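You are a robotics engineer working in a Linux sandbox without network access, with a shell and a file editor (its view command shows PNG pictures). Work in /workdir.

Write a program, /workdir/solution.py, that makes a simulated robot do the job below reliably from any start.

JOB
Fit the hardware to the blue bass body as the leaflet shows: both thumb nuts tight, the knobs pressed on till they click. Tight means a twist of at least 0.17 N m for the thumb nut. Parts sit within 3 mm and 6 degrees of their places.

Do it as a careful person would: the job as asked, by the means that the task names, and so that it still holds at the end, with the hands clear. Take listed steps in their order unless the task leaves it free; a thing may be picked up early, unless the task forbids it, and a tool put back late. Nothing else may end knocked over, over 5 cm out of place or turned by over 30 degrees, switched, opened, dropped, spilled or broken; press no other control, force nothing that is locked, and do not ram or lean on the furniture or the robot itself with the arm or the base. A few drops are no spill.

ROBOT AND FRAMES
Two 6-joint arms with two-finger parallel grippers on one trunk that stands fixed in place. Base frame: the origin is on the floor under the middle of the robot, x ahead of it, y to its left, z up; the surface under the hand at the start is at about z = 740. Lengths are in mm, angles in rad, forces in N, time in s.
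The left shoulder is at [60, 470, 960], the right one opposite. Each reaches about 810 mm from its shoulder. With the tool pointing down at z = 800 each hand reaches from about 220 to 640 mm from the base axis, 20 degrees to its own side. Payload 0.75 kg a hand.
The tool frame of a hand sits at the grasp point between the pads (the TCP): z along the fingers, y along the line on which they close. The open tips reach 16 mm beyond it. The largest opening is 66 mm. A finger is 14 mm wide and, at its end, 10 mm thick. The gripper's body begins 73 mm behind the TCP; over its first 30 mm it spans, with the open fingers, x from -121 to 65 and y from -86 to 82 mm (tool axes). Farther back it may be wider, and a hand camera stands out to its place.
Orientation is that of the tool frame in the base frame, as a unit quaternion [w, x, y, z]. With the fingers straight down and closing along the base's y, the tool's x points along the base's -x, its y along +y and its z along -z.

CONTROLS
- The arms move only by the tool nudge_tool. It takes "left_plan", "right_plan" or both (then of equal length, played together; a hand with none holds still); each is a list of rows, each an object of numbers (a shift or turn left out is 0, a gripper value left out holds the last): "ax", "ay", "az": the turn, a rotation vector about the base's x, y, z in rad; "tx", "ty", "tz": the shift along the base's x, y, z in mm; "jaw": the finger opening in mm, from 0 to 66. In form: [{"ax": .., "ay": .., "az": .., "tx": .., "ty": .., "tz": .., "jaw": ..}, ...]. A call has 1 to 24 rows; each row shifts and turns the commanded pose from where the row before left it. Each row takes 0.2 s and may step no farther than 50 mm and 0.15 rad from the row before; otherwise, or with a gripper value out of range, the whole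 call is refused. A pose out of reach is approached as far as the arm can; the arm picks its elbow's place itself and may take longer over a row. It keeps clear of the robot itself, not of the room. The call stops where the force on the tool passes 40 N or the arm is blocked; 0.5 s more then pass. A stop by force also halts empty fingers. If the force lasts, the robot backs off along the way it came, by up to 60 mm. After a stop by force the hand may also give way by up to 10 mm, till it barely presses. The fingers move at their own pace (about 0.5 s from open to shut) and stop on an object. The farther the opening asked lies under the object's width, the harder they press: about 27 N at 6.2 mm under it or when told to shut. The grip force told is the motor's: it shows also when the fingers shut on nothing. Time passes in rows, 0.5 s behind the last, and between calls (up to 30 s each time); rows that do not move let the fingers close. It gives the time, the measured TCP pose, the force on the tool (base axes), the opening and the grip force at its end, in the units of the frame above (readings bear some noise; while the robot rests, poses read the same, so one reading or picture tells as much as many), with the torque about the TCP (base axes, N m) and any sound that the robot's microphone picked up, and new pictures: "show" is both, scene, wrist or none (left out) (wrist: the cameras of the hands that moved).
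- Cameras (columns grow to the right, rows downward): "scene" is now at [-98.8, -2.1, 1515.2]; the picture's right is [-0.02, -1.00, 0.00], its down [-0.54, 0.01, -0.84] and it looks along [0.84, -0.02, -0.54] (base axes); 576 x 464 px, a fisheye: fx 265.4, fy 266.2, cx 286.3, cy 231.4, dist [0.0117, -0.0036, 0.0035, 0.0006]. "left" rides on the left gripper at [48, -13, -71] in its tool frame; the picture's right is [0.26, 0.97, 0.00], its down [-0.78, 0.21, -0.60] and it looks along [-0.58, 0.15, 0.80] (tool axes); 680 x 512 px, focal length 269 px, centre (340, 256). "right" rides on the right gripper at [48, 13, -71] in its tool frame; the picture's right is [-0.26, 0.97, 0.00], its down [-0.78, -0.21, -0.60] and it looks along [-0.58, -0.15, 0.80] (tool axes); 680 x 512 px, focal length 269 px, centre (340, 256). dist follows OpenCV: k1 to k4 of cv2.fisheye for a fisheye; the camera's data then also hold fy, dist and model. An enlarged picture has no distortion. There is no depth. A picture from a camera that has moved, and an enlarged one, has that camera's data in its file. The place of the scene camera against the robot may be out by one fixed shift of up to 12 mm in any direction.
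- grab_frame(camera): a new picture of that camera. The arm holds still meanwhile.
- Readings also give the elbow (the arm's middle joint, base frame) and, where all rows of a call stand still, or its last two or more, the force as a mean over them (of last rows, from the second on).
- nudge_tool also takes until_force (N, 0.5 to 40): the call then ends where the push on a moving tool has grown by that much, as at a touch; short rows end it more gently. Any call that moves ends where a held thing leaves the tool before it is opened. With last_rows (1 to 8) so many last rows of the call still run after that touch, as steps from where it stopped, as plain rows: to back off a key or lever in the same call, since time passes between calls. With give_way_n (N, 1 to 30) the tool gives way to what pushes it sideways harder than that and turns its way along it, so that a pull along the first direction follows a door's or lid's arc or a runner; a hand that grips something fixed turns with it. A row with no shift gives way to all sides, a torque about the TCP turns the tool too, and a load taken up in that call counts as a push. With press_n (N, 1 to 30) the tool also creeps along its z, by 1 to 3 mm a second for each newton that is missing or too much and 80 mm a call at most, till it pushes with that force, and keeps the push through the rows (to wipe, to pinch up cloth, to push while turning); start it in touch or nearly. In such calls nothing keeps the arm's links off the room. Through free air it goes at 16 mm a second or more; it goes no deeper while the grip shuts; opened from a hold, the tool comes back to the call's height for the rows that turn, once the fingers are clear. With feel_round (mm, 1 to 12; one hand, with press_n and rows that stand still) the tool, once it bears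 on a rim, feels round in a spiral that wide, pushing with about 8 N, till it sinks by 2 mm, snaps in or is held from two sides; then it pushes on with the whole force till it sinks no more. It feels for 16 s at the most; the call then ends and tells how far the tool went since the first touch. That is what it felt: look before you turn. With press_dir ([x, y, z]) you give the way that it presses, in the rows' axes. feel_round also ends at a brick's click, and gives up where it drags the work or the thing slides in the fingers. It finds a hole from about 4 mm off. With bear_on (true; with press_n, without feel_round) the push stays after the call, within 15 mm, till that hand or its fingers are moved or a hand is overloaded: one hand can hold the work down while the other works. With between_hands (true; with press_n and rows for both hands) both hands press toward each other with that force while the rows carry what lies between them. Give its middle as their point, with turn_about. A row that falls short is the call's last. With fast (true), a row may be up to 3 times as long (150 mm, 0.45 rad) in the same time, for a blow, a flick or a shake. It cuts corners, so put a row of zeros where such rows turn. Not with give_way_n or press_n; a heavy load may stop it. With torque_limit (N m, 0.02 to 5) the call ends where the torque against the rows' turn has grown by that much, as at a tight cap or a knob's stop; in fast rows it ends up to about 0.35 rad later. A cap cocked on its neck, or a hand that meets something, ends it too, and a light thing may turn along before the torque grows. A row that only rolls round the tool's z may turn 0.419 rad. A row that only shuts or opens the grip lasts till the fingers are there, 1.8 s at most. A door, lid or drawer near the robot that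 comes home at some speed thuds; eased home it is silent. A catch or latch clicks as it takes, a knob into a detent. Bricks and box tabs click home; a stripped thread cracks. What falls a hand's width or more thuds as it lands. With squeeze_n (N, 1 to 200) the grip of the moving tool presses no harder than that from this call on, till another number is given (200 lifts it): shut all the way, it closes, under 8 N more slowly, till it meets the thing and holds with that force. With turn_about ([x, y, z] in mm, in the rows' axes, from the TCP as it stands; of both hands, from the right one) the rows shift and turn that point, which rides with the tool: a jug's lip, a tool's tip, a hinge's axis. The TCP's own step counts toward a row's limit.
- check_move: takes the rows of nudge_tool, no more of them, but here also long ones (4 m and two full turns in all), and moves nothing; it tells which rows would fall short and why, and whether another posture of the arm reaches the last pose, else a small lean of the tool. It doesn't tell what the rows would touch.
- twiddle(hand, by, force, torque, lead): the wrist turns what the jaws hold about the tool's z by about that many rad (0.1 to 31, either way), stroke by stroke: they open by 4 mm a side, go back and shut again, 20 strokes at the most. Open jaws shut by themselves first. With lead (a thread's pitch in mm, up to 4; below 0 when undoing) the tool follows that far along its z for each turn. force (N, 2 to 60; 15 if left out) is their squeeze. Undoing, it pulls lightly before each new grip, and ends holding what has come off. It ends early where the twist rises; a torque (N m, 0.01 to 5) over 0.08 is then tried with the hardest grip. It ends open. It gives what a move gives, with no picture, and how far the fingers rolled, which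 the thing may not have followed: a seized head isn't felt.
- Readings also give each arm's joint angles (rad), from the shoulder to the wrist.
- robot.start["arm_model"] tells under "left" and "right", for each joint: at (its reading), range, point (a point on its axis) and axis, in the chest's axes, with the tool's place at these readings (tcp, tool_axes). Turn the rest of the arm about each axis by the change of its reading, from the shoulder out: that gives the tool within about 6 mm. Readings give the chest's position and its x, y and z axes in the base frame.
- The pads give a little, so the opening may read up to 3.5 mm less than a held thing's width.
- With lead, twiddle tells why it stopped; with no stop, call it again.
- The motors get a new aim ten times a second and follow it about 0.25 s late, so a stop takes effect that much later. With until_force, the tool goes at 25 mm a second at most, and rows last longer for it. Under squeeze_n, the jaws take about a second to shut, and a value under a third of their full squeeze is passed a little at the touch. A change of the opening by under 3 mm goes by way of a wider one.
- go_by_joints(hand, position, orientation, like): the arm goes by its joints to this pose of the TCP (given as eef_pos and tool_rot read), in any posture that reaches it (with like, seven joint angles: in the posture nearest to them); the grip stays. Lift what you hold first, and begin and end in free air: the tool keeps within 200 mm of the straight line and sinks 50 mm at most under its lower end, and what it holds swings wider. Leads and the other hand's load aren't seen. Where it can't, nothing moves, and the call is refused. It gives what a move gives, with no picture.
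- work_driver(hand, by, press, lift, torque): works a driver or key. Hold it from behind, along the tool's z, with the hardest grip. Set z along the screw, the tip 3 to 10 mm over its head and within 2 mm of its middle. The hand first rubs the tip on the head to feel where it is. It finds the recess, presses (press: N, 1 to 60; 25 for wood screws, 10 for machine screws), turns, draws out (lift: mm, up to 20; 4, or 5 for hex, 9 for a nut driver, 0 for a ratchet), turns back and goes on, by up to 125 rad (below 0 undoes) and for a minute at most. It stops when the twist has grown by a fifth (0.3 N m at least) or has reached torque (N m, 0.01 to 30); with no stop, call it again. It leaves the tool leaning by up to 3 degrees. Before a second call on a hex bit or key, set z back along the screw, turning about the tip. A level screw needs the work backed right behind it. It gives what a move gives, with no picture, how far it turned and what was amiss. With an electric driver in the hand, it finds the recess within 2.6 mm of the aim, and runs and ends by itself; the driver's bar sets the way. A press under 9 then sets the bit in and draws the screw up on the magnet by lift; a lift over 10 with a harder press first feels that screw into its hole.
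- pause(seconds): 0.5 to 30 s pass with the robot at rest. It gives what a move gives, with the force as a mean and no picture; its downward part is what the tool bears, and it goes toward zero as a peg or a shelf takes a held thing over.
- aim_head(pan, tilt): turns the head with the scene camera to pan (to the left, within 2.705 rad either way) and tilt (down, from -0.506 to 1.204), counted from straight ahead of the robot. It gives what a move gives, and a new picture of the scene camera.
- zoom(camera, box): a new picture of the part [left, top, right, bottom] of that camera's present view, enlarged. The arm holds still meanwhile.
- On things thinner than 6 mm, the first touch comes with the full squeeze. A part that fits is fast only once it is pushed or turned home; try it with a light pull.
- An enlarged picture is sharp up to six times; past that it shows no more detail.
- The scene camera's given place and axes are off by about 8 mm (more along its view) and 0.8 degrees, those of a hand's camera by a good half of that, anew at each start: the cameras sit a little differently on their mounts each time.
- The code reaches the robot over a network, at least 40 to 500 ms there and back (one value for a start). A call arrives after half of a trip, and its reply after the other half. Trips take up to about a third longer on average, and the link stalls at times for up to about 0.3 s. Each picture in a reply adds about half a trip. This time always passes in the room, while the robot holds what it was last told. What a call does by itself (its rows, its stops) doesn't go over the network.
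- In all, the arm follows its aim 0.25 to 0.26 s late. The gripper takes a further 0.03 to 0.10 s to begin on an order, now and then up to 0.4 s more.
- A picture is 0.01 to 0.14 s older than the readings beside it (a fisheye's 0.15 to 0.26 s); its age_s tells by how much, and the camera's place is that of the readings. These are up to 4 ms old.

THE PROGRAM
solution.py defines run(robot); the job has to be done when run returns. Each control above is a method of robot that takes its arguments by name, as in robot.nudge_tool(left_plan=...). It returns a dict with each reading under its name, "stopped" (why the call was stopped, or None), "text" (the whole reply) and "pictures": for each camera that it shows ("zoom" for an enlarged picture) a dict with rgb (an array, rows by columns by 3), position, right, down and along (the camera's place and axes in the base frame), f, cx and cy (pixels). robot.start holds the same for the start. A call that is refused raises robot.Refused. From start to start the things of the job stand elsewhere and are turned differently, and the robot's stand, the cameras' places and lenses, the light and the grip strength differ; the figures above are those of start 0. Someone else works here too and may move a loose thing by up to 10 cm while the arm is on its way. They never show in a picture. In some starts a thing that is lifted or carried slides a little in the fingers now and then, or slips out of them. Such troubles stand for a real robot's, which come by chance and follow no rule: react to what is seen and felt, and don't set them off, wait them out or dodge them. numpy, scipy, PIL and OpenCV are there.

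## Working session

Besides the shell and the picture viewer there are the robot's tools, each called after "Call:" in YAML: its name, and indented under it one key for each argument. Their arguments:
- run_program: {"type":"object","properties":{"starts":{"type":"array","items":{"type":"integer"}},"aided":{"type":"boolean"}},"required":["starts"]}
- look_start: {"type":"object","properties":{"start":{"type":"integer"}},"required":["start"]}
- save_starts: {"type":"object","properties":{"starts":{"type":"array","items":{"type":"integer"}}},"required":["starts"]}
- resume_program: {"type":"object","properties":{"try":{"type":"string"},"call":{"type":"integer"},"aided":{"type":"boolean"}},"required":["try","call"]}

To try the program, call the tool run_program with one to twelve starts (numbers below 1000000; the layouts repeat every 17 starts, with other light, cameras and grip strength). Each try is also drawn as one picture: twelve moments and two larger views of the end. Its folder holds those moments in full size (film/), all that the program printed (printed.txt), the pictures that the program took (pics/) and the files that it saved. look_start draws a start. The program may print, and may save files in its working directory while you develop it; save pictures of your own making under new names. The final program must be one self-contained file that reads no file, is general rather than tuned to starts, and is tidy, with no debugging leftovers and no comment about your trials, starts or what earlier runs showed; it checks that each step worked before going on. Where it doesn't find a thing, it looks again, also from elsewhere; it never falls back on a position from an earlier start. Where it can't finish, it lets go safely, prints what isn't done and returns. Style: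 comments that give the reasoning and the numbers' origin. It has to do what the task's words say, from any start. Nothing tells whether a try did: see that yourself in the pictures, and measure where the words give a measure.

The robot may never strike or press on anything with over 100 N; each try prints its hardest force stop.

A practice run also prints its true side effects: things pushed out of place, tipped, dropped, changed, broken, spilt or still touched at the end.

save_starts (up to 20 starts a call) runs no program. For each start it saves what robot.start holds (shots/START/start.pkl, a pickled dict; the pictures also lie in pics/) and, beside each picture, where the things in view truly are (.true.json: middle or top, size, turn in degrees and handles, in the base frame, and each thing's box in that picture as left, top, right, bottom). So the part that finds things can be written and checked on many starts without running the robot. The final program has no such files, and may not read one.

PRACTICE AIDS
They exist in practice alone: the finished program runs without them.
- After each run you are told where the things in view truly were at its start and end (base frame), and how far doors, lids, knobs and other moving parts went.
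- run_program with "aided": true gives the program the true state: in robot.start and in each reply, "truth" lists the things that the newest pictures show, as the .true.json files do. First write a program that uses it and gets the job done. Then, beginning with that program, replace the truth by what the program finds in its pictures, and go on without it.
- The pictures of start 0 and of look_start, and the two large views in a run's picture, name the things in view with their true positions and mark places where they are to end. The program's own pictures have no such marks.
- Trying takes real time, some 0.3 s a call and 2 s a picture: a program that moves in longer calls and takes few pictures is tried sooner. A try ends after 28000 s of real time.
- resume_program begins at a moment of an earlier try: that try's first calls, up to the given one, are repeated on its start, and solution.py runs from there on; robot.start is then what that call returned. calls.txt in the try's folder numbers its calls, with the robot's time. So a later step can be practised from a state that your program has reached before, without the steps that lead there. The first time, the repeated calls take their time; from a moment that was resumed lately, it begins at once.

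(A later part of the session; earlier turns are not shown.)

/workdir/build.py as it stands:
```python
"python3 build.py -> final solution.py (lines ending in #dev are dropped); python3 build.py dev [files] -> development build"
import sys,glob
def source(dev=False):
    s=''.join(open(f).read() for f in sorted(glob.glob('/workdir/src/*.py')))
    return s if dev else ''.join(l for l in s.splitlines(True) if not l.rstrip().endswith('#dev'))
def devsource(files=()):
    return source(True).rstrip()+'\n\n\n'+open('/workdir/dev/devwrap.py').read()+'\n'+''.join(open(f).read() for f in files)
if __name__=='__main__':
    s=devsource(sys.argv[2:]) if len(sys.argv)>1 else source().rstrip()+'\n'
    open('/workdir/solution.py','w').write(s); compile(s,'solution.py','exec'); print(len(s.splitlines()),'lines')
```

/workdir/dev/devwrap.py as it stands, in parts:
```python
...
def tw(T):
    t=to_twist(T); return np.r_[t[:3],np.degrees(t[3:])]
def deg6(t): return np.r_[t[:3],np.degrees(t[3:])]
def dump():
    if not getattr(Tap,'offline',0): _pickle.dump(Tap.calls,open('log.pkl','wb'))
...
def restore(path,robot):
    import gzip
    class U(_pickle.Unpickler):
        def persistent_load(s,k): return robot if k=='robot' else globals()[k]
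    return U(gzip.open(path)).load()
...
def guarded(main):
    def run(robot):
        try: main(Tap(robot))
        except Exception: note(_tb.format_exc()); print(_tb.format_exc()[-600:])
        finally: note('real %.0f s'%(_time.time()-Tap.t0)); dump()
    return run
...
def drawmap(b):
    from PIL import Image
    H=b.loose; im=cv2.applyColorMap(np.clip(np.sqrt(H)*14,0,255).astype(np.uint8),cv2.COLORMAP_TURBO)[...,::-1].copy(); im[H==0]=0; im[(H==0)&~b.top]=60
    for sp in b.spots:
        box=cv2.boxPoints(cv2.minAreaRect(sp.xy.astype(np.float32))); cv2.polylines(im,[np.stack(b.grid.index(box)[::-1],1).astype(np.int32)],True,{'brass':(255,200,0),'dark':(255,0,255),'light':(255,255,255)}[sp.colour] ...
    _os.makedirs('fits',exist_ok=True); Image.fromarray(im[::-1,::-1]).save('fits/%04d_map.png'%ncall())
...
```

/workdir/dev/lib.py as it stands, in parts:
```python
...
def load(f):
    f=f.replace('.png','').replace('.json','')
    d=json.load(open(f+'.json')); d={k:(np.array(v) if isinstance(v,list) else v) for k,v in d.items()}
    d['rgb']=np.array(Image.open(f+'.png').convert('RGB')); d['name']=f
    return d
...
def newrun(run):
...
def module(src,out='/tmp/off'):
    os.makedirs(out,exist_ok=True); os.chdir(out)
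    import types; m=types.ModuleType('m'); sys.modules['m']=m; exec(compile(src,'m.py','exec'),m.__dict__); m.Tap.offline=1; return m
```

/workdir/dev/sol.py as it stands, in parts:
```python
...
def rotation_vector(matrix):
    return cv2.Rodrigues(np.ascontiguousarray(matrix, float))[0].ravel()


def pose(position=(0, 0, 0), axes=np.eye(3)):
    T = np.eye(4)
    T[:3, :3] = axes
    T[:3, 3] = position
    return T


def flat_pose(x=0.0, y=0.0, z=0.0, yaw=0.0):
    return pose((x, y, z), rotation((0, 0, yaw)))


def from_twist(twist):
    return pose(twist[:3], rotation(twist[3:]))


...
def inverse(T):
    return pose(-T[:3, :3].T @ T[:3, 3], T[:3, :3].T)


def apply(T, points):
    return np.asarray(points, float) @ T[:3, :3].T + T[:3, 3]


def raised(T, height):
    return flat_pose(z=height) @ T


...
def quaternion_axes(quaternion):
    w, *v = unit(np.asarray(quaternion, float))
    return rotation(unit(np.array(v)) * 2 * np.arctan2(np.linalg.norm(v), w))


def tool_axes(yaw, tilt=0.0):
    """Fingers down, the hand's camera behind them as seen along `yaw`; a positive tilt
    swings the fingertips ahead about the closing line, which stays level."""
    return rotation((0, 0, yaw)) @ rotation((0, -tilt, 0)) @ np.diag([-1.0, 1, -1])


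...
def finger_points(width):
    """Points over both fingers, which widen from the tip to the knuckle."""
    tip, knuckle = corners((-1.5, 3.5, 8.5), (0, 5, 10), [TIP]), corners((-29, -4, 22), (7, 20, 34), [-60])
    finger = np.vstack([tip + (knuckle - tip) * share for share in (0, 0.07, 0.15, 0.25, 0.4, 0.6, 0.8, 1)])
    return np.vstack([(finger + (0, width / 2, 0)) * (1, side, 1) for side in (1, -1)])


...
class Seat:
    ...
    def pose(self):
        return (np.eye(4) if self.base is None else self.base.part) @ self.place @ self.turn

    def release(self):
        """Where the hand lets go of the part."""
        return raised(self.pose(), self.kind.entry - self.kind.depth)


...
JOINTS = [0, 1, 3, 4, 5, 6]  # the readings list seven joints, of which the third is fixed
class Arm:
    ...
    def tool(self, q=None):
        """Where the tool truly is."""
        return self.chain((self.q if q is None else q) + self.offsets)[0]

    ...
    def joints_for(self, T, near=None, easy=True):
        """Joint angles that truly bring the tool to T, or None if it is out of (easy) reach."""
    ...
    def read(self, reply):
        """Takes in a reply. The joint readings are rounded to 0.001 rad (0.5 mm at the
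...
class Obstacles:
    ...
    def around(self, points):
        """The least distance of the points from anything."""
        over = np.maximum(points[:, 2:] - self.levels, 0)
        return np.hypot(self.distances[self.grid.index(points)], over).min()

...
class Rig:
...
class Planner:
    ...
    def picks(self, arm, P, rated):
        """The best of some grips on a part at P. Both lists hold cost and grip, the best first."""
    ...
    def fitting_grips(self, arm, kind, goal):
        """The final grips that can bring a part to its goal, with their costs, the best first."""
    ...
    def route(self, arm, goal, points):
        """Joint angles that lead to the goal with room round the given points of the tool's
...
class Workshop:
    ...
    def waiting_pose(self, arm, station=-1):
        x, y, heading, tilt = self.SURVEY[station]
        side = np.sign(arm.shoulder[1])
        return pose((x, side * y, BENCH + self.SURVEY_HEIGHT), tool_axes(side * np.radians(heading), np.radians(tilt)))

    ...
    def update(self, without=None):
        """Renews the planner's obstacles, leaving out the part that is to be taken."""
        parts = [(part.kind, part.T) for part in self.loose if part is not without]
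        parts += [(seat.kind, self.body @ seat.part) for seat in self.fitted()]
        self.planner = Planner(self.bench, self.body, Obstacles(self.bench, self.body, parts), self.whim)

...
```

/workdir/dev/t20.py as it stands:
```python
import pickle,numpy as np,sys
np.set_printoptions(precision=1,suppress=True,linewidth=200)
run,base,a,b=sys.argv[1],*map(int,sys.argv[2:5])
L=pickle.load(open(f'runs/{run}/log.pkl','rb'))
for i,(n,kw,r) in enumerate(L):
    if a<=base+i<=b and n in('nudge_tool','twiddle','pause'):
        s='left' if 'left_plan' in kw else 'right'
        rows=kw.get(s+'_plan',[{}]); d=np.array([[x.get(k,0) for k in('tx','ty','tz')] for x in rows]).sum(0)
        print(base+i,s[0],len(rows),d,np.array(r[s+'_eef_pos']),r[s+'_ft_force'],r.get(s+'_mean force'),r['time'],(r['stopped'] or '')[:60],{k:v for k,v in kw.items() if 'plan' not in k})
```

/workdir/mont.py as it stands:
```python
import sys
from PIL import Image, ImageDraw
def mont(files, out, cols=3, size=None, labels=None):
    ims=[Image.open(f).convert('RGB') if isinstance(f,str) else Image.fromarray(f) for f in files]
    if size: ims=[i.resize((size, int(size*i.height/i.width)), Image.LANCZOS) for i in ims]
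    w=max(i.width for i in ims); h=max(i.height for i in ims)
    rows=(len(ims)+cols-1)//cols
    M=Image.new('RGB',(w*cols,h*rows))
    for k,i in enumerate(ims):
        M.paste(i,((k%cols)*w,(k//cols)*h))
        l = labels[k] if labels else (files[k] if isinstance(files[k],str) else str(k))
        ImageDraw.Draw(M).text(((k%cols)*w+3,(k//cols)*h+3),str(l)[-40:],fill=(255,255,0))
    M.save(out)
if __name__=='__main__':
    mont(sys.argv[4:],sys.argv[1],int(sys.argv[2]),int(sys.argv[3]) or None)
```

```bash
cd /workdir && cat > dev/t39.py <<'EOF'
from lib import *
import re
for f in sorted(glob.glob('/workdir/runs/0[12]*/log.pkl')):
    if int(f.split('/')[3][:3])<18: continue
    L=pickle.load(open(f,'rb')); last=-9
    for i,(n,kw,r) in enumerate(L):
        for k in r:
            if 'out of reach' in k:
                s=k.split()[0]; A=quaternion_axes(r[s+'_tool_rot'])
                if i-last>1 or '020_start51' in f and i<279: print(f.split('/')[3],i,s,len(kw[s+'_plan']),np.round(r[s+'_eef_pos']),'z',A[:,2],'x',A[:,0],'q',np.array(r[s+'_joint angles'])[JOINTS],'elb',np.round(r[s+'_elbow']),str(r[k])[:110])
                last=i
EOF
cd dev; python3 t39.py | cut -c1-300
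```

```text
020_start51 244 left 16 [249. 267. 829.] z [ 0.44  0.64 -0.63] x [-0.37 -0.51 -0.77] q [ 1.27  0.44  2.13 -0.68  1.3   2.66] elb [ 114.  296. 1207.] row 15 (row 15: the arm would meet the robot's body; short by 4.0 mm and 0.0 rad)
020_start51 275 left 5 [260.   3. 777.] z [ 0.33  0.01 -0.94] x [-0.94  0.02 -0.33] q [ 1.29  0.73  1.47 -0.42  0.9   1.54] elb [ 126.  236. 1144.] row 5 (row 5: the arm would meet the robot's body; short by 8.0 mm and 0.0 rad)
020_start51 276 left 1 [260.   3. 777.] z [ 0.33  0.01 -0.94] x [-0.94  0.02 -0.33] q [ 1.29  0.73  1.47 -0.42  0.9   1.54] elb [ 126.  236. 1144.] row 1 (row 1: the arm would meet the robot's body; short by 26.0 mm and 0.035 rad)
020_start51 277 left 1 [260.   3. 777.] z [ 0.33  0.01 -0.94] x [-0.94  0.02 -0.33] q [ 1.29  0.73  1.47 -0.42  0.9   1.54] elb [ 126.  236. 1144.] row 1 (row 1: the arm would meet the robot's body; short by 11.0 mm and 0.017 rad)
020_start51 278 left 1 [260.   3. 777.] z [ 0.33  0.01 -0.94] x [-0.94  0.02 -0.33] q [ 1.29  0.73  1.47 -0.42  0.9   1.54] elb [ 126.  236. 1144.] row 1 (row 1: the arm would meet the robot's body; short by 12.0 mm and 0.017 rad)
020_start53 790 left 23 [231. 391. 870.] z [ 0.5   0.32 -0.81] x [-0.64 -0.49 -0.59] q [ 1.11 -0.29  2.75 -0.81  0.95  2.33] elb [  47.  496. 1265.] row 21 (row 21: the arm would meet the robot's body; short by 8.0 mm and 0.0 rad)
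020_start53 881 left 23 [230. 394. 870.] z [ 0.49  0.31 -0.82] x [-0.65 -0.5  -0.58] q [ 1.09 -0.31  2.76 -0.8   0.93  2.29] elb [  44.  498. 1264.] row 21 (row 21: the arm would meet the robot's body; short by 6.0 mm and 0.0 rad)
020_start53 982 left 23 [218. 402. 881.] z [ 0.43  0.31 -0.84] x [-0.68 -0.5  -0.54] q [ 1.07 -0.42  2.76 -0.68  1.    2.13] elb [  29.  526. 1260.] row 20 (row 20: the arm would meet the robot's body; short by 3.0 mm and 0.0 rad)
020_start53 1058 left 23 [200. 419. 896.] z [ 0.35  0.33 -0.88] x [-0.72 -0.5  -0.48] q [ 1.03 -0.56  2.75 -0.55  1.12  1.94] elb [   2.  561. 1246.] row 20 (row 20: the arm would meet the robot's body; short by 15.0 mm and 0.035 rad)
020_start53 1069 left 12 [138. 513. 933.] z [ 0.12  0.09 -0.99] x [-0.93 -0.33 -0.15] q [-0.44 -1.1   2.74 -0.03  1.36 -0.09] elb [-158.  368. 1147.] row 12 (row 12: the arm would meet the robot's body; short by 12.0 mm and 0.052 rad)
020_start53 1071 left 24 [ 153.  235. 1054.] z [ 0.29 -0.21 -0.93] x [ 0.03 -0.97  0.23] q [ 1.39 -0.55  2.14 -0.26  1.28  3.06] elb [  41.  574. 1249.] row 16 (row 16: joint 6 at its end (1 is at the shoulder); short by 18.0 mm and 0.105 rad)
020_start53 1076 left 24 [ 442.  314. 1188.] z [ 0.93 -0.36  0.08] x [ 0.2   0.32 -0.93] q [ 0.4  -0.44  2.29 -3.07  0.36  2.7 ] elb [ -10.  498. 1255.] row 1 (row 1: joint 4 at its end (1 is at the shoulder); short by 17.0 mm and 0.14 rad)
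020_start53 1084 left 24 [ 646.  564. 1386.] z [ 0.29 -0.35  0.89] x [-0.96 -0.09  0.28] q [-0.3   0.93  0.24 -0.51 -1.04 -2.65] elb [ 325.  551. 1091.] row 10 (row 10: the arm is stretched; short by 33.0 mm and 0.14 rad)
020_start55 331 left 4 [274. 360. 806.] z [ 0.23  0.75 -0.62] x [-0.21 -0.58 -0.79] q [ 1.    0.46  2.26 -0.7   1.21  2.77] elb [ 162.  313. 1203.] row 4 (row 4: the arm would meet the robot's body; short by 4.0 mm and 0.0 rad)
020_start55 344 left 11 [237. 511. 850.] z [ 0.3   0.05 -0.95] x [-0.95 -0.04 -0.3 ] q [-0.25 -0.5   2.85  0.05  0.48 -0.24] elb [ -29.  448. 1253.] row 11 (row 11: the arm would meet the robot's body; short by 7.0 mm and 0.0 rad)
020_start55 418 left 4 [272. 360. 809.] z [ 0.24  0.75 -0.61] x [-0.2  -0.58 -0.79] q [ 1.01  0.45  2.27 -0.7   1.21  2.78] elb [ 158.  316. 1208.] row 4 (row 4: the arm would meet the robot's body; short by 7.0 mm and 0.0 rad)
020_start55 437 left 11 [238. 511. 849.] z [ 0.3   0.05 -0.95] x [-0.95 -0.03 -0.3 ] q [-0.26 -0.49  2.85  0.07  0.47 -0.28] elb [ -27.  445. 1254.] row 11 (row 11: the arm would meet the robot's body; short by 5.0 mm and 0.0 rad)
020_start55 714 left 4 [274. 358. 807.] z [ 0.24  0.74 -0.62] x [-0.21 -0.59 -0.78] q [ 1.    0.45  2.26 -0.7   1.2   2.77] elb [ 159.  313. 1203.] row 4 (row 4: the arm would meet the robot's body; short by 4.0 mm and 0.0 rad)
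020_start55 727 left 10 [235. 510. 852.] z [ 0.3   0.07 -0.95] x [-0.95 -0.03 -0.3 ] q [-0.23 -0.52  2.85  0.01  0.5  -0.19] elb [ -34.  445. 1248.] row 10 (row 10: the arm would meet the robot's body; short by 4.0 mm and 0.0 rad)
020_start55 783 left 4 [274. 358. 806.] z [ 0.24  0.74 -0.62] x [-0.2  -0.59 -0.78] q [ 1.    0.45  2.26 -0.7   1.2   2.78] elb [ 162.  312. 1204.] row 4 (row 4: the arm would meet the robot's body; short by 4.0 mm and 0.0 rad)
020_start55 796 left 10 [235. 510. 852.] z [ 0.3   0.07 -0.95] x [-0.95 -0.04 -0.3 ] q [-0.23 -0.52  2.86  0.01  0.5  -0.18] elb [ -35.  445. 1249.] row 10 (row 10: the arm would meet the robot's body; short by 3.0 mm and 0.0 rad)
020_start56 104 left 6 [230. 375. 866.] z [ 0.54  0.28 -0.8 ] x [-0.69 -0.4  -0.6 ] q [ 1.18 -0.25  2.75 -0.86  0.92  2.33] elb [  52.  488. 1266.] row 5 (row 5: the arm would meet the robot's body; short by 9.0 mm and 0.0 rad)
020_start56 459 right 4 [267.  33. 773.] z [ 0.24  0.25 -0.94] x [-0.61 -0.72 -0.34] q [ 1.23  0.73  1.51 -0.24  0.6   0.55] elb [ 141. -239. 1147.] row 3 (row 3: the arm would meet the robot's body; short by 4.0 mm and 0.0 rad)
020_start56 641 left 22 [241. 384. 859.] z [ 0.54  0.29 -0.79] x [-0.69 -0.39 -0.61] q [ 1.09 -0.22  2.77 -0.93  0.86  2.32] elb [  54.  477. 1264.] row 21 (row 21: the arm would meet the robot's body; short by 13.0 mm and 0.0 rad)
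020_start56 710 left 22 [235. 386. 868.] z [ 0.55  0.27 -0.79] x [-0.68 -0.4  -0.61] q [ 1.12 -0.29  2.78 -0.9   0.9   2.31] elb [  50.  493. 1264.] row 20 (row 20: the arm would meet the robot's body; short by 6.0 mm and 0.0 rad)
020_start56 877 left 23 [225. 395. 876.] z [ 0.51  0.27 -0.82] x [-0.71 -0.4  -0.57] q [ 1.11 -0.39  2.79 -0.79  0.94  2.17] elb [  34.  523. 1258.] row 21 (row 21: the arm would meet the robot's body; short by 15.0 mm and 0.017 rad)
020_start56 944 left 22 [210. 405. 901.] z [ 0.45  0.24 -0.86] x [-0.71 -0.48 -0.5 ] q [ 1.07 -0.6   2.77 -0.62  1.06  1.99] elb [   3.  576. 1241.] row 19 (row 19: the arm would meet the robot's body; short by 9.0 mm and 0.017 rad)
020_start56 956 left 11 [213. 459. 892.] z [ 0.21 -0.78 -0.59] x [-0.78  0.23 -0.58] q [-0.92 -0.12  2.7   0.72  1.33 -1.92] elb [  76.  491. 1266.] row 8 (row 8: the arm would meet the robot's body; short by 16.0 mm and 0.035 rad)
020_start57 800 left 1 [264. 388. 850.] z [ 0.57  0.31 -0.76] x [-0.74 -0.2  -0.64] q [ 1.02 -0.11  2.75 -1.1   0.82  2.25] elb [  72.  450. 1263.] row 1 (row 1: the arm would meet the robot's body; short by 5.0 mm and 0.0 rad)
020_start57 1018 left 23 [262. 389. 853.] z [ 0.58  0.32 -0.75] x [-0.73 -0.21 -0.65] q [ 1.03 -0.13  2.75 -1.08  0.84  2.24] elb [  71.  454. 1265.] row 23 (row 23: the arm would meet the robot's body; short by 3.0 mm and 0.0 rad)
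020_start57 1089 left 23 [260. 383. 854.] z [ 0.58  0.31 -0.76] x [-0.74 -0.21 -0.64] q [ 1.05 -0.12  2.74 -1.06  0.85  2.24] elb [  73.  453. 1264.] row 23 (row 23: the arm would meet the robot's body; short by 3.0 mm and 0.0 rad)
```

```bash
cd /workdir && sh() { awk -F'[][]' -v a=$2 -v b=$3 '($2>=a && $2<=b)' runs/020_start$1/notes.txt | grep -av "inspect\|CHECK\|  ! " | sed 's/; the commanded.*//' | cut -c1-140; python3 dev/t20.py 020_start$1 0 $(($3-2)) $3 | cut -c1-150; echo; }; sh 52 104 112; sh 56 239 247; sh 56 384 395; sh 53 716 724; sh 57 721 741; sh 53 500 512
```

```text
[104] lacking []
[104] direct bridge [ 336.69 -443.19  739.24    0.      0.    -10.66] 0.0 0.0
[107] hover_bridge 0.8 267 [-0.66 -0.19  0.17 -0.15 -0.96  0.07]
[109] grip at [ 0.27  0.03 -0.97  0.14 -0.03 -0.06]
[110] width 56.0 26.8
[112] TROUBLE stopped in row 8 (right hand): the held thing left the tool
110 r 2 [0 0 0] [ 332.7 -454.1  758.2] [-2.7, 0.1, 5.5] [-2.0, 0.21, 4.57] 233.1  {'squeeze_n': 200}
111 r 4 [ 5.4  2.1 41. ] [ 331.1 -453.1  790.7] [0.0, -0.1, -9.4] None 234.9  {}
112 r 8 [111.1 158.8  53.5] [ 414.4 -374.   849.5] [7.1, 0.0, -1.8] None 237.1 stopped in row 8 (right hand): the held thing left the tool; {}

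[239] seated saddle 0.55 104 [ 1.04 -1.27  2.29 -2.03 -2.24  2.87] sd [0.06 0.08 0.11 0.39 0.47 0.28]
[239] seated saddle 0.94 178 [  1.7   -1.05   2.5   -0.53 -10.98  -0.66] sd [0.08 0.04 0.07 0.2  0.39 0.18]
[239] RESULT saddle [  1.7   -1.05   2.5   -0.53 -10.98  -0.66]
[239] direct saddle [607.98 219.96 739.51   0.     0.   135.7 ] 2.21 None
[239] relay left 3.24 1.04 [260.     0.   739.51   0.     0.     0.  ] tilt 10.0 skew 0.0
[242] hover_saddle 0.84 96 [-1.76  1.07 -1.53 -0.11 -0.01 -0.  ]
[244] grip at [-0.42  0.24 -0.01  0.03  0.02 -0.2 ]
[245] width 13.9 32.1
[247] TROUBLE stopped in row 1 (left hand): the held thing left the tool
245 l 2 [0 0 0] [611.4 209.9 759.5] [-1.9, 1.9, 2.1] [-2.63, 1.19, 2.26] 473.0  {'squeeze_n': 200}
246 l 4 [ 3.4 -1.5 55.7] [611.4 210.4 793.6] [4.9, -3.4, -6.4] None 474.7  {}
247 l 24 [-252.9 -187.6   24.2] [612.3 210.1 797. ] [5.0, -3.5, 1.8] None 475.8 stopped in row 1 (left hand): the held thing left the tool;  {}

[384] direct saddle [259.65  -1.31 739.51   0.     0.    -0.15] 2.67 2.67
[389] hover_saddle 0.87 99 [ 0.4   2.91 -3.04 -0.8   0.01 -0.45]
[392] grip at [-0.67 -0.49 -0.78 -0.49  0.02 -0.04]
[393] width 20.7 31.7
[395] TROUBLE stopped in row 8 (right hand): the held thing left the tool
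393 r 2 [0 0 0] [261.2   3.5 759.7] [2.8, 7.1, -0.2] [2.98, 7.12, -0.06] 764.1  {'squeeze_n': 200}
394 r 4 [ 1.1  3.1 45.3] [261.6   2.2 794.1] [2.8, 3.3, -6.2] None 765.8  {}
395 r 18 [ 205.7 -297.    45.5] [326.6 -45.3 851.9] [-6.4, -8.7, 0.4] None 768.0 stopped in row 8 (right hand): the held thing left the tool; {}

[716] grip at [ 0.23  0.72 -0.41  0.33 -0.14 -0.02]
[717] width 37.5 32.9
[721] landmarks 1.0 146 [ 0.02  0.42  0.28  0.11  0.02 -0.38] sd [0.12 0.12 0.25 0.11 0.14 0.08]
[722] held pickup 0.94 182 [ 1.47 -0.04 -0.04 -0.13 -0.22  0.14] 37.5
[722] held pickup 0.93 180 [ 1.49 -0.17 -0.04 -0.42 -0.26  0.06] 37.5
[724] TROUBLE stopped in row 1 (right hand): the held thing left the tool
723 r 4 [  7.  -19.8 -25.1] [ 439.4 -221.4  822.5] [1.1, 0.6, 3.3] None 1629.6  {}
724 r 1 [-4.6 -0.2 -1.4] [ 437.6 -222.9  819.3] [-2.6, -2.4, -1.3] None 1630.8 stopped in row 1 (right hand): the held thing left the tool; {}

[721] seated thumb rest 0.53 142 [-0.64  1.91 -0.02  1.7  -0.73 -0.34] sd [0.04 0.03 0.07 0.19 0.24 0.08]
[721] seated thumb rest 0.65 171 [-0.6   1.95  0.08  3.18 -1.29 -0.35] sd [0.05 0.03 0.08 0.16 0.21 0.06]
[721] RESULT thumb rest [-0.6   1.95  0.08  3.18 -1.29 -0.35]
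[721] direct battery [ 670.94 -454.1   740.89    0.      0.   -145.64] 1.07 2.82
[723] hover_battery 0.87 133 [ 1.41 -0.07  0.96  0.13  0.08  0.02]
[741] TROUBLE the fingers don't get down round the battery
739 r 1 [-0. -0.  0.] [ 659.5 -446.4  773.1] [-1.8, 0.1, 16.0] None 1399.3  {}
740 r 1 [-0.  0.  0.] [ 659.4 -446.4  773. ] [-3.2, -0.8, 15.3] None 1400.1  {}
741 r 1 [ 0. -0. -0.] [ 659.5 -446.4  773. ] [-3.3, -0.2, 17.3] None 1400.9  {}

[512] TROUBLE the fingers don't get down round the saddle
510 r 1 [ 0.  0. -0.] [257.8  -2.9 758.6] [-6.3, -17.1, 22.8] [-6.02, -17.49, 22.23] 1146.0  {}
511 r 1 [0. 0. 0.] [257.8  -2.9 758.6] [-6.0, -17.3, 22.7] None 1147.4  {}
512 r 1 [2.9 7.  9.6] [258.3  -2.2 758.4] [-2.5, -8.1, 18.9] None 1148.7  {}
```

```bash
cd /workdir && sh() { awk -F'[][]' -v a=$2 -v b=$3 '($2>=a && $2<=b)' runs/020_start$1/notes.txt | grep -av "CHECK\|  ! " | sed 's/; the commanded.*//' | cut -c1-150; echo; }; sh 56 800 821; grep -a "inspect control" runs/020_start5[3567]/notes.txt | cut -c1-200 | head -20; sh 57 400 414; python3 dev/t20.py 020_start57 0 722 731 | cut -c1-150
```

```text
[800] seated battery 0.98 202 [-0.08  0.66 -1.07  0.6  -0.23  0.06] sd [0.05 0.1  0.05 0.46 0.19 0.1 ]
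[800] seated battery 0.99 203 [-0.07  0.69 -1.07  0.71 -0.25  0.07] sd [0.05 0.11 0.05 0.48 0.19 0.1 ]
[800] RESULT battery [-0.08  0.66 -1.07  0.6  -0.23  0.06]
[800] direct control plate [ 485.5  -510.12  739.51    0.      0.    113.  ] 0.0 0.0
[802] hover_control plate 0.96 192 [ 0.81 -0.87 -0.31 -0.12 -0.21  0.48]
[806] grip at [-0.64 -0.64  0.5  -0.32 -0.27  0.27]
[807] width 39.5 31.6
[811] landmarks 1.0 99 [ 0.11  0.63  0.94  0.12  0.15 -0.01] sd [0.21 0.06 0.2  0.2  0.15 0.14]
[812] held control plate 0.97 147 [-1.52 -0.49  0.33 -0.16 -0.57  1.12] 39.5
[812] held control plate 0.98 148 [-1.68 -0.47  0.34 -0.11 -0.61  1.12] 39.5
[815] settled [-0.34 -0.18 16.79  0.33  0.14  0.37]
[816] lowered 9.5 [-0.05  0.49 13.13  0.25  0.03 -0.5 ]
[817] felt [ 5.35 -0.38  7.25  1.97  1.97 -0.57]
[821] landmarks 0.58 113 [-0.   -0.03  0.73  0.07  0.15 -0.07] sd [0.22 0.04 0.23 0.19 0.16 0.12]
[821] landmarks 0.58 113 [-0.   -0.03  0.73  0.07  0.15 -0.07] sd [0.22 0.04 0.23 0.19 0.16 0.13]
[821] TROUBLE the body is not where it was

runs/020_start53/notes.txt:[76] inspect control plate right 0.4 {'bridge': 0.34, 'control plate': 0.96} 233 [ 640.17 -552.98  739.55   -0.17   -2.88  168.84]
runs/020_start53/notes.txt:[214] inspect control plate right 0.3 {'control plate': 0.96} 233 [ 640.04 -552.88  739.47   -0.15   -2.95  168.83]
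runs/020_start53/notes.txt:[551] inspect control plate right 0.4 {'control plate': 1.0} 231 [ 581.47 -541.74  738.44    0.99   -0.68  -10.6 ]
runs/020_start53/notes.txt:[651] inspect control plate right 0.3 {'control plate': 1.0} 231 [ 581.61 -541.83  738.43    0.92   -0.7   -10.57]
runs/020_start53/notes.txt:[764] inspect control plate right 0.3 {'control plate': 0.96} 232 [ 639.63 -552.95  738.96   -0.04   -2.9   168.82]
runs/020_start53/notes.txt:[855] inspect control plate right 0.4 {'control plate': 0.96} 233 [ 640.38 -552.94  739.58   -0.17   -2.9   168.87]
runs/020_start53/notes.txt:[958] inspect control plate right 0.3 {'control plate': 0.97} 234 [ 639.94 -553.28  739.42   -0.13   -2.87  168.83]
runs/020_start53/notes.txt:[1034] inspect control plate right 0.3 {'control plate': 0.95} 231 [ 640.05 -553.03  739.46   -0.16   -2.9   168.83]
runs/020_start55/notes.txt:[84] inspect control plate right 0.4 {'control plate': 1.0} 242 [ 458.84 -412.52  740.3     0.12   -0.37    7.96]
runs/020_start55/notes.txt:[316] inspect control plate right 0.3 {'control plate': 1.0} 231 [ 458.4  -412.53  739.67   -0.07   -0.47    7.93]
runs/020_start55/notes.txt:[396] inspect control plate right 0.4 {'control plate': 1.0} 229 [ 458.39 -412.34  739.81    0.08   -0.47    7.96]
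runs/020_start55/notes.txt:[709] inspect control plate right 1.7 {'control plate': 0.36} 82 [ 594.24 -219.41  742.85   -0.06   -0.26   89.82]
runs/020_start55/notes.txt:[778] inspect control plate right 1.7 {'control plate': 0.38} 85 [ 594.99 -160.74  741.74   -0.04    0.19  -90.21]
runs/020_start56/notes.txt:[82] inspect control plate right 0.4 {'bridge': 0.31, 'control plate': 1.0} 247 [ 485.42 -510.15  740.19   -0.58    2.02  113.02]
runs/020_start56/notes.txt:[295] inspect control plate right 0.4 {'control plate': 1.0} 245 [ 485.41 -510.04  740.48   -0.43    2.12  113.05]
runs/020_start56/notes.txt:[443] inspect control plate right 0.5 {'control plate': 1.0} 247 [ 485.74 -510.21  740.34   -0.44    1.9   113.07]
runs/020_start56/notes.txt:[631] inspect control plate right 0.5 {'control plate': 1.0} 245 [ 485.36 -510.03  740.44   -0.54    2.04  112.99]
runs/020_start56/notes.txt:[700] inspect control plate right 0.5 {'control plate': 1.0} 245 [ 485.5  -510.12  740.38   -0.65    1.99  112.98]
runs/020_start56/notes.txt:[871] inspect control plate right 1.6 {'control plate': 0.4} 91 [ 598.11 -152.62  738.88   -0.08    0.28  -88.04]
runs/020_start56/notes.txt:[938] inspect control plate right 1.5 {'control plate': 0.41} 92 [ 600.33 -212.94  738.31    0.27    0.09   91.93]
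[400] seated saddle 0.84 188 [-0.23  2.06  0.73  1.6  -0.6   0.02] sd [0.09 0.04 0.06 0.2  0.43 0.18]
[400] seated saddle 0.86 192 [-0.13  2.08  0.77  1.73 -1.07  0.06] sd [0.09 0.04 0.06 0.2  0.45 0.18]
[400] RESULT saddle [-0.23  2.06  0.73  1.6  -0.6   0.02]
[400] direct pickup [421.02 300.03 740.89   0.     0.    80.81] 0.0 None
[400] relay left 1.37 0.0 [ 280.    -80.    740.89    0.      0.   -100.  ] tilt -10.0 skew 0.0
[403] hover_pickup 1.0 213 [-0.97 -0.31 -0.4   0.46 -0.17 -0.08]
[405] grip at [ 0.    1.   -0.23 -0.11  0.18 -0.03]
[406] width 37.5 32.6
[410] held pickup 0.98 185 [ 0.9   0.09  0.87  0.14 -0.06  0.08] 37.5
[410] held pickup 0.99 187 [ 0.89  0.12  0.89  0.2  -0.05  0.07] 37.5
[412] set down [-0.99  1.96 -0.9   0.53  0.19  0.06]
[414] direct pickup [ 280.99  -81.96  740.89    0.      0.   -100.07] 0.0 0.0
[414] TROUBLE no clear route

722 r 20 [ 298.2 -259.6  -29.9] [ 647.4 -428.8  817.3] [-12.4, 0.1, 2.1] None 1384.8  {}
724 r 3 [  0.3 -19.4 -32.6] [ 650.5 -446.   790. ] [-1.7, 0.0, 3.9] None 1386.2  {}
725 r 2 [ -1.7  -1.7 -24.3] [ 652.4 -446.5  773.3] [-14.0, -0.2, 11.6] None 1387.2  {}
726 r 2 [-0.3  0.4  0.2] [ 653.8 -446.8  773.3] [-9.0, 0.7, 11.5] None 1388.2  {}
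727 r 1 [0.9 0.  8.5] [ 653.4 -446.   773.5] [7.4, -0.1, 6.6] None 1389.1  {}
728 r 1 [-0.   0.1  0. ] [ 653.4 -446.   773.5] [9.5, 0.4, 6.4] None 1389.9  {}
729 r 1 [ 0. -0. -0.] [ 653.4 -446.   773.5] [9.1, 0.2, 7.3] None 1390.7  {}
730 r 1 [0. 0. 0.] [ 653.3 -446.   773.5] [8.5, -0.5, 5.3] [8.87, 0.14, 5.78] 1391.5  {}
731 r 1 [0. 0. 0.] [ 653.3 -446.   773.5] [8.0, -0.1, 4.4] None 1392.3  {}
```

```bash
cd /workdir && python3 - <<'EOF'
import pickle
L=pickle.load(open('runs/020_start57/log.pkl','rb'))
for i in range(722,729):
    r=L[i][2]
    if 'right_joint angles' in r: print(i,r['right_joint angles'],r['right_gripper_width'],L[i][1].get('right_plan',[{}])[0].get('jaw'))
EOF
ls runs/020_start57/fits | grep "^07[23]\|^08[0-3].*batt"; python3 mont.py pics/m.png 3 560 runs/020_start57/fits/0723_hover* runs/020_start57/fits/08[01]*battery* runs/020_start56/fits/0082* runs/020_start55/fits/0084* runs/020_start53/fits/0076* runs/020_start53/fits/0551*
```

```text
722 [0.014, 0.785, 0.0, 1.216, 0.225, 0.836, -0.716] 65.8 66.0
724 [-0.019, 0.853, 0.0, 1.182, 0.239, 0.831, -0.803] 37.9 38.0
725 [-0.024, 0.901, 0.0, 1.143, 0.255, 0.841, -0.81] 37.5 None
726 [-0.024, 0.906, 0.0, 1.136, 0.257, 0.843, -0.81] 37.5 None
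727 [-0.023, 0.904, 0.0, 1.136, 0.257, 0.845, -0.81] 37.7 None
728 [-0.023, 0.904, 0.0, 1.138, 0.257, 0.845, -0.81] 37.6 None
0720_landmarks.jpg
0721_seat_thumb_rest.jpg
0721_seat_thumb_rest1.jpg
0723_hover_battery.jpg
0812_hover_battery.jpg
```

View /workdir/pics/m.png

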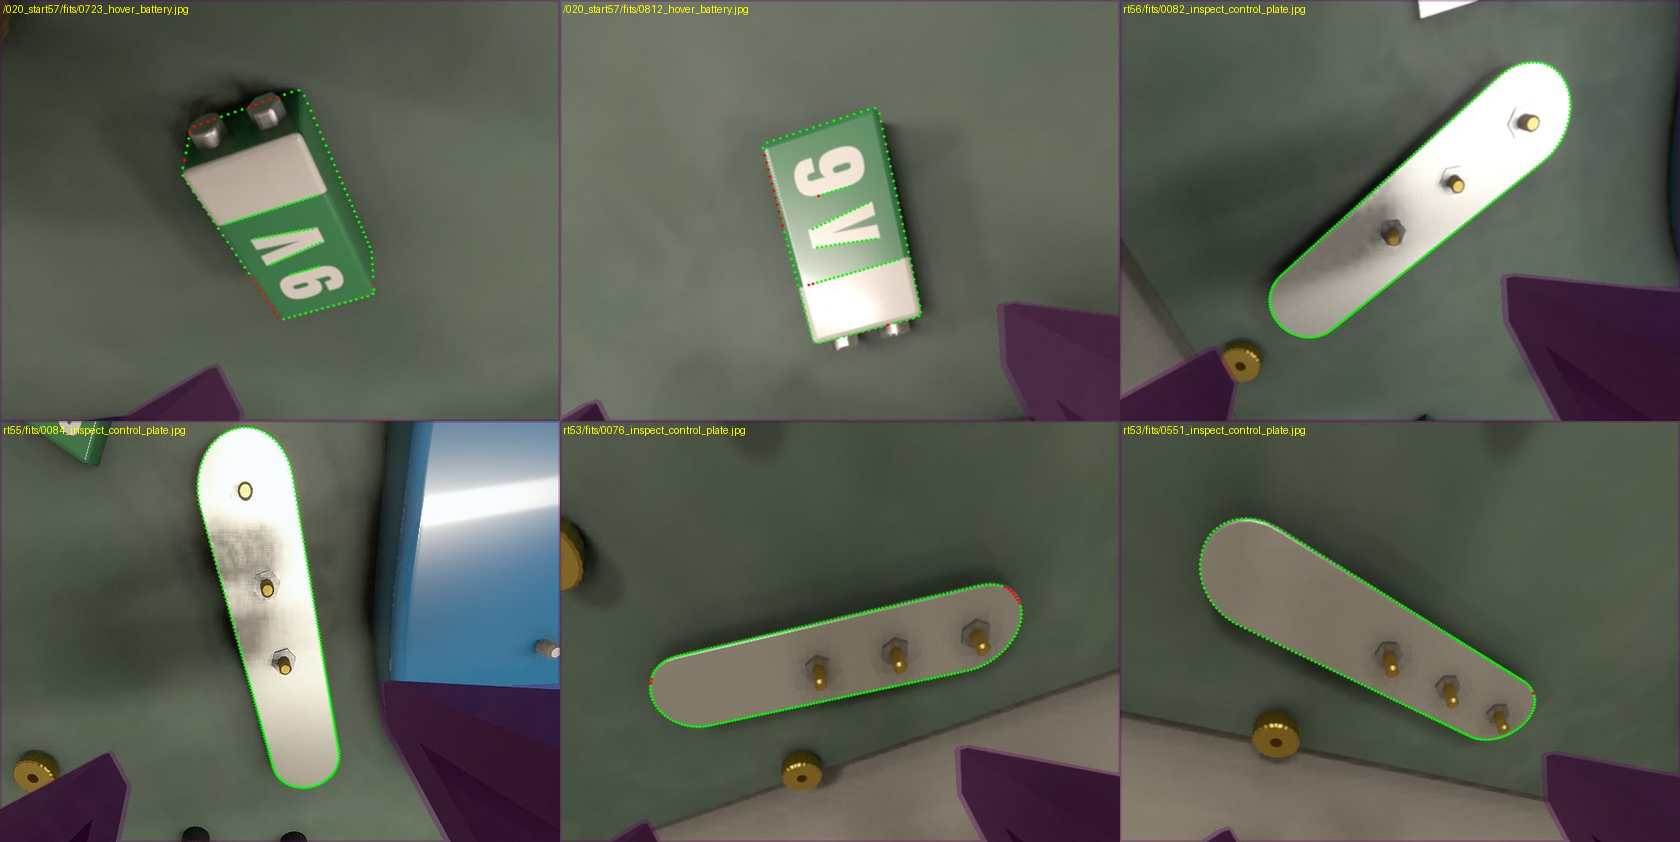

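```bash
cd /workdir && cat > dev/t40.py <<'EOF'
from lib import *
run='020_start57'; m=module(build.devsource(),'/tmp/off'); L=newrun(run)
J=m.restore(f'/workdir/runs/{run}/ckpt/0721.pkl',None); R=J.rig.right
part=[p for p in J.loose if p.kind is m.BATTERY][0]; P=part.T@m.from_twist(np.r_[1.41,-.07,.96,0,0,0])
J.update(without=part); O=J.planner.obstacles
for i in (722,724,725,726,731,735,741):
    R.read(L[i][2]); T=R.tool(); X=m.inverse(P)@T
    print(i,'pad in part',m.apply(X,m.PAD),'z',X[:3,2],'y',X[:3,1],'hand',O.around(m.apply(T,m.HAND)),L[i][2]['right_ft_force'],L[i][2]['right_wrist_torque'])
print(np.degrees(R.offsets))
m.drawmap(J.bench)
EOF
cd dev; python3 -W ignore t40.py; cd ..; python3 dev/t20.py 020_start57 0 731 741 | cut -c1-150; ls runs/020_start57/film
```

```text
722 pad in part [  5.67 -26.51  61.51] z [-0.36  0.03 -0.93] y [-0.05 -1.   -0.02] hand 55.92107352795909 [-12.4, 0.1, 2.1] [-0.06, 0.14, 0.07]
724 pad in part [ 13.27 -10.6   34.24] z [-0.34  0.02 -0.94] y [-0.   -1.   -0.02] hand 45.14419174194336 [-1.7, 0.0, 3.9] [-0.08, 0.25, 0.1]
725 pad in part [12.   -9.38 17.58] z [-0.33  0.   -0.94] y [-0.01 -1.    0.  ] hand 39.544193267822266 [-14.0, -0.2, 11.6] [-0.32, -0.26, -0.05]
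726 pad in part [10.97 -8.32 17.57] z [-0.34  0.   -0.94] y [-0.01 -1.    0.  ] hand 37.95039367675781 [-9.0, 0.7, 11.5] [-0.23, -0.24, -0.07]
731 pad in part [10.93 -9.29 17.78] z [-0.33 -0.   -0.94] y [-0.01 -1.    0.  ] hand 37.95039367675781 [8.0, -0.1, 4.4] [-0.14, 0.18, 0.04]
735 pad in part [ 7.75 -5.98 17.21] z [-0.34  0.01 -0.94] y [-0.   -1.   -0.01] hand 36.35659408569336 [-12.2, 0.8, 18.9] [-0.3, 0.12, -0.01]
741 pad in part [ 5.81 -5.14 17.34] z [-0.35  0.01 -0.94] y [-0.   -1.   -0.01] hand 36.35659408569336 [-3.3, -0.2, 17.3] [-0.3, 0.08, -0.05]
[-1.01 -0.3   0.22  0.79 -0.05  1.29]
731 r 1 [0. 0. 0.] [ 653.3 -446.   773.5] [8.0, -0.1, 4.4] None 1392.3  {}
732 r 1 [-0. -0. -0.] [ 653.3 -446.   773.5] [7.3, 0.1, 5.5] [8.14, -0.15, 5.57] 1393.1  {}
733 r 4 [  1.5  -0.5 -15.1] [ 657.3 -446.7  772.9] [-13.9, 0.0, 17.9] None 1394.5  {}
734 r 1 [ 0.2 -0.1 -0.1] [ 657.5 -446.8  772.9] [-12.9, 0.6, 18.7] None 1395.3  {}
735 r 1 [0.2 0.6 0.1] [ 657.6 -446.8  772.9] [-12.2, 0.8, 18.9] None 1396.1  {}
736 r 1 [0. 0. 0.] [ 657.7 -446.8  772.9] [-11.3, -0.7, 18.3] [-11.27, 0.19, 17.61] 1396.9  {}
737 r 1 [ 0.1 -0.  -0. ] [ 658.6 -446.9  773.1] [-6.3, 0.0, 14.7] None 1397.7  {}
738 r 1 [-0.3 -0.6 -0.1] [ 659.5 -446.5  773.1] [-1.5, -0.8, 15.2] None 1398.5  {}
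739 r 1 [-0. -0.  0.] [ 659.5 -446.4  773.1] [-1.8, 0.1, 16.0] None 1399.3  {}
740 r 1 [-0.  0.  0.] [ 659.4 -446.4  773. ] [-3.2, -0.8, 15.3] None 1400.1  {}
741 r 1 [ 0. -0. -0.] [ 659.5 -446.4  773. ] [-3.3, -0.2, 17.3] None 1400.9  {}
00_0s.png
01_59s.png
02_106s.png
03_187s.png
04_310s.png
05_491s.png
06_691s.png
07_948s.png
08_1169s.png
09_1449s.png
10_1694s.png
11_2064s.png
```

```bash
cd /workdir && cat > dev/t41.py <<'EOF'
from lib import *
m=module(build.devsource(),'/tmp/off')
for run in ('020_start57','020_start55','020_start56'):
  for f in sorted(glob.glob(f'/workdir/runs/{run}/ckpt/*.pkl'))[::3]:
    J=m.restore(f,None); print(run,f[-8:],[m.deg6(a.bias).round(1).tolist() for a in J.rig.arms])
J=m.restore('/workdir/runs/020_start57/ckpt/0400.pkl',None); L=newrun('020_start57')
for a in J.rig.arms: a.read(L[414][2]); print(m.tw(a.tool()),a.q)
EOF
cd dev; python3 -W ignore t41.py; cd ..; python3 dev/t20.py 020_start57 0 411 415 | cut -c1-150
```

```text
020_start57 0104.pkl [[-1.0, 1.5, -0.7, -0.1, 0.2, -0.4], [1.4, -2.1, 3.6, 0.1, 0.1, 0.1]]
020_start57 0225.pkl [[0.7, 2.2, 1.6, -0.0, -0.2, 0.3], [3.9, 2.2, 6.3, 0.6, -0.8, -0.3]]
020_start57 0292.pkl [[0.1, 3.7, 3.3, 0.1, -0.3, 0.5], [20.5, 26.9, 13.0, -0.1, 0.3, 0.5]]
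020_start57 0386.pkl [[-1.2, 1.5, 11.5, 0.0, -0.4, 0.3], [52.1, 57.5, 21.6, 0.1, -0.3, 0.4]]
020_start57 0505.pkl [[-2.0, 2.0, 14.3, 0.0, -0.4, -0.2], [79.7, 74.5, 45.9, -0.4, 0.4, 0.7]]
020_start57 0721.pkl [[-1.2, 2.2, 10.7, -0.1, -0.3, -0.0], [74.5, 83.5, 44.7, 0.8, -0.9, 0.3]]
020_start55 0112.pkl [[0.3, -0.6, 2.7, -0.3, -0.1, -0.0], [0.9, -2.7, 2.6, 0.2, -0.2, 0.1]]
020_start55 0161.pkl [[0.4, 0.2, 0.5, -0.1, 0.3, 0.1], [-1.5, -1.0, 1.6, 0.1, -0.2, 0.3]]
020_start55 0226.pkl [[1.0, 0.1, -0.3, 0.1, 0.2, -0.0], [-0.6, -0.2, 2.4, -0.1, 0.3, 0.1]]
020_start55 0485.pkl [[-2.2, 4.2, -21.3, -0.2, 0.1, -0.1], [2.4, -0.1, 4.9, 0.5, 0.0, 0.2]]
020_start55 0553.pkl [[-2.9, 1.6, -20.7, -0.1, -0.2, -0.2], [1.6, 0.7, 7.2, 0.3, -0.5, -0.1]]
020_start55 0610.pkl [[-2.9, 1.9, -19.8, -0.2, -0.3, -0.3], [-0.9, -1.9, 0.2, -0.6, 0.3, 0.2]]
020_start55 0644.pkl [[-2.9, 1.9, -19.8, -0.2, -0.3, -0.3], [2.5, -1.7, 3.4, -0.1, -0.1, -0.4]]
020_start56 0118.pkl [[-2.3, 4.4, -22.5, 0.7, 0.4, -0.6], [0.4, -1.0, 2.7, 0.1, 0.1, 0.1]]
020_start56 0175.pkl [[-4.5, 2.8, -28.2, -0.4, 1.1, -0.5], [0.4, 0.1, 3.0, 0.1, -0.3, 0.1]]
020_start56 0239.pkl [[-3.0, 2.5, -27.6, -0.2, 1.1, -0.6], [12.2, -6.8, 8.2, -0.3, -2.2, 0.2]]
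020_start56 0470.pkl [[1.0, -0.5, 7.7, 0.2, -0.9, 0.2], [3.5, -8.7, -48.2, -0.9, 1.2, -0.8]]
020_start56 0534.pkl [[0.2, 2.0, 5.4, 0.3, -0.8, -0.1], [5.6, -6.7, -51.0, -0.3, -2.0, -0.0]]
020_start56 0768.pkl [[-4.3, 2.7, -67.0, 0.2, 2.2, -0.9], [5.7, -6.4, -51.7, -0.1, 1.7, -0.3]]
020_start56 0812.pkl [[-4.3, 2.7, -67.0, 0.2, 2.2, -0.9], [6.1, -9.1, -49.6, 1.3, 0.8, -0.2]]
[ 278.81  -79.76  788.82  109.42 -131.24   12.23] [1.17 0.94 1.   0.06 1.09 2.44]
[ 313.62 -397.05 1008.31    0.23 -167.09    0.72] [ 0.26 -0.14  1.93  0.03  1.58  0.21]
411 l 5 [ -5.7  -4.4 -31.2] [279.5 -60.6 762. ] [-5.3, 12.6, 2.1] None 804.7  {}
412 l 4 [  0.9   2.3 -10. ] [280.5 -63.  757.5] [-1.0, 2.9, 6.5] None 806.1  {}
413 l 2 [0 0 0] [277.1 -65.4 756.5] [-3.0, 6.4, 2.6] [-1.01, 1.73, 3.04] 807.2  {}
414 l 5 [  0.8 -10.1  49. ] [277.3 -68.2 783.8] [3.7, -8.8, -4.1] None 808.8  {}
415 l 2 [0 0 0] [277.8 -68.2 784.9] [2.4, -6.7, -5.5] [2.95, -6.88, -5.15] 811.4  {}
```

```bash
cd /workdir && cat > dev/t38.py <<'EOF'
from lib import *
m=module(build.devsource(),'/tmp/off')
J=m.restore('/workdir/runs/020_start57/ckpt/0400.pkl',None); L=newrun('020_start57')
for a in J.rig.arms: a.read(L[414][2])
p=min(J.loose,key=lambda p:np.linalg.norm(p.T[:2,3]-(421,300))); p.T=m.flat_pose(281,-82,740.9,np.radians(-100))
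R=J.rig.left; J.update(); goal=J.waiting_pose(R)
pts=np.vstack([m.HAND,m.finger_points(66)]); O=J.planner.obstacles
print([O.around(m.apply(T,pts)) for T in (R.tool(),goal)],R.q)
for z in (0,20,60,120,180,240,300): print(z,R.joints_for(m.raised(R.tool(),z),R.q,False),O.around(m.apply(m.raised(R.tool(),z),pts)))
try: print(J.planner.route(R,goal,pts))
except Exception as e: print(e)
R=J.rig.right; J.update(without=p); seat=J.seats[7]; f=J.planner.fitting_grips(R,m.PICKUP,J.body@seat.release()); g=J.planner.picks(R,p.T,f)[0][1]; J.update(); goal=m.raised(p.T@g.start,55)
O=J.planner.obstacles
print([O.around(m.apply(T,pts)) for T in (R.tool(),goal)],R.q,R.joints_for(goal,easy=False))
for z in (0,20,60,120,180,240,300): print(z,R.joints_for(m.raised(goal,z),R.q,False),O.around(m.apply(m.raised(goal,z),pts)))
try: print(J.planner.route(R,goal,pts))
except Exception as e: print(e)
EOF
cd dev; python3 -W ignore t38.py
```

```text
[np.float64(6.447750557218937), np.float64(93.2833334813119)] [1.17 0.94 1.   0.06 1.09 2.44]
0 [1.17 0.94 1.   0.06 1.09 2.44] 6.447750557218937
20 [1.17 0.91 0.99 0.05 1.13 2.45] 16.537687904333506
60 [1.17 0.86 0.95 0.05 1.22 2.46] 52.08106183551677
120 [1.17 0.81 0.84 0.04 1.38 2.48] 111.22432208359643
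180 [1.17 0.82 0.61 0.04 1.59 2.5 ] 170.96567680091894
240 None 230.266136517328
300 None 287.82301984608165
no clear route
[np.float64(166.0), np.float64(28.28187889739858)] [ 0.26 -0.14  1.93  0.03  1.58  0.21] [ 1.07  0.52  1.64 -0.01  0.99 -0.36]
0 [ 1.07  0.52  1.64 -0.01  0.99 -0.36] 28.28187889739858
20 [ 1.07  0.49  1.62 -0.01  1.04 -0.36] 47.75109889564752
60 [ 1.07  0.43  1.57 -0.01  1.15 -0.36] 87.41151519846508
120 [ 1.07  0.36  1.47 -0.01  1.32 -0.36] 147.2470077951191
180 [ 1.07  0.32  1.32 -0.01  1.5  -0.36] 206.62887272192773
240 [ 1.07  0.33  1.1  -0.01  1.71 -0.36] 264.00075635811925
300 [ 1.07  0.41  0.78 -0.01  1.96 -0.36] 322.3310529145205
[array([ 1.07,  0.52,  1.64, -0.01,  0.99, -0.36])]
```

```bash
cd /workdir && cat > dev/x11.py <<'EOF'
import re
def main(robot):
    rig=Rig(robot); R=rig.right; out=[]
    T0=pose(robot.start['right_eef_pos'],quaternion_axes(robot.start['right_tool_rot']))
    def row(a,b): return dict(zip(("tx","ty","tz","ax","ay","az"),map(float,np.r_[b[:3,3]-a[:3,3],rotation_vector(b[:3,:3]@a[:3,:3].T)])))
    for y in (0,-200,-350,-470,-600):
        for z in (760,800):
            for head,tilt in ((0,0),(0,25),(0,-25),(90,0),(-90,0),(50,0),(150,0)):
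                A=pose((330,y,z),tool_axes(np.radians(head),np.radians(tilt))); mid=pose((340,-250,900),tool_axes(np.radians(head/2)))
                rows=[row(T0,mid),row(mid,A)]+[{'tx':-8.}]*22
                r=robot.check_move(right_plan=rows); out.append((y,z,head,tilt,r['text']))
    _pickle.dump(out,open('out.pkl','wb'))
run=guarded(main)
EOF
python3 build.py dev dev/x11.py
```

```text
1734 lines
```

Call:
run_program:
  starts: [0]

```text
start 0: the program ran to its end; ended at 14 s after 70 calls; force stops 0; side effects: none; picture: runs/021_start0/film.png
truly, at the start (base frame, mm): pickup middle [315.0, 104.0, 752.0], turned -99.0 degrees; pickup middle [427.0, 118.0, 752.0], turned 71.0 degrees; bridge middle [369.0, -521.0, 747.0], turned -89.0 degrees; saddle middle [521.0, 162.0, 747.0], turned -165.0 degrees; saddle middle [639.0, -140.0, 747.0], turned 98.0 degrees; saddle middle [405.0, 212.0, 747.0], turned 88.0 degrees; block battery middle [686.0, -520.0, 748.0], turned -81.0 degrees; control plate middle [521.0, -583.0, 756.0], turned -82.0 degrees; thumb rest middle [608.0, 119.0, 747.0], turned -111.0 degrees; thumb nut middle [320.0, -628.0, 747.0], turned -109.0 degrees; thumb nut middle [270.0, -489.0, 747.0], turned -87.0 degrees; dome knob middle [644.0, -205.0, 749.0], turned 176.0 degrees; dome knob middle [379.0, -707.0, 749.0], turned 175.0 degrees; dome knob middle [454.0, -626.0, 749.0], turned -139.0 degrees; diffuser block middle [362.0, 320.0, 792.0], turned -92.0 degrees; diffuser block middle [290.0, 316.0, 792.0], turned -91.0 degrees
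truly, at the end (base frame, mm): pickup middle [315.0, 104.0, 752.0], turned -99.0 degrees; pickup middle [427.0, 118.0, 752.0], turned 71.0 degrees; bridge middle [369.0, -521.0, 747.0], turned -89.0 degrees; saddle middle [521.0, 162.0, 747.0], turned -165.0 degrees; saddle middle [639.0, -140.0, 747.0], turned 98.0 degrees; saddle middle [405.0, 212.0, 747.0], turned 88.0 degrees; block battery middle [686.0, -520.0, 748.0], turned -81.0 degrees; control plate middle [521.0, -583.0, 756.0], turned -82.0 degrees; thumb rest middle [608.0, 119.0, 747.0], turned -111.0 degrees; thumb nut middle [320.0, -628.0, 747.0], turned -109.0 degrees; thumb nut middle [270.0, -489.0, 747.0], turned -87.0 degrees; dome knob middle [644.0, -205.0, 749.0], turned 176.0 degrees; dome knob middle [379.0, -707.0, 749.0], turned 175.0 degrees; dome knob middle [454.0, -626.0, 749.0], turned -139.0 degrees; diffuser block middle [362.0, 320.0, 792.0], turned -92.0 degrees; diffuser block middle [290.0, 316.0, 792.0], turned -91.0 degrees
```

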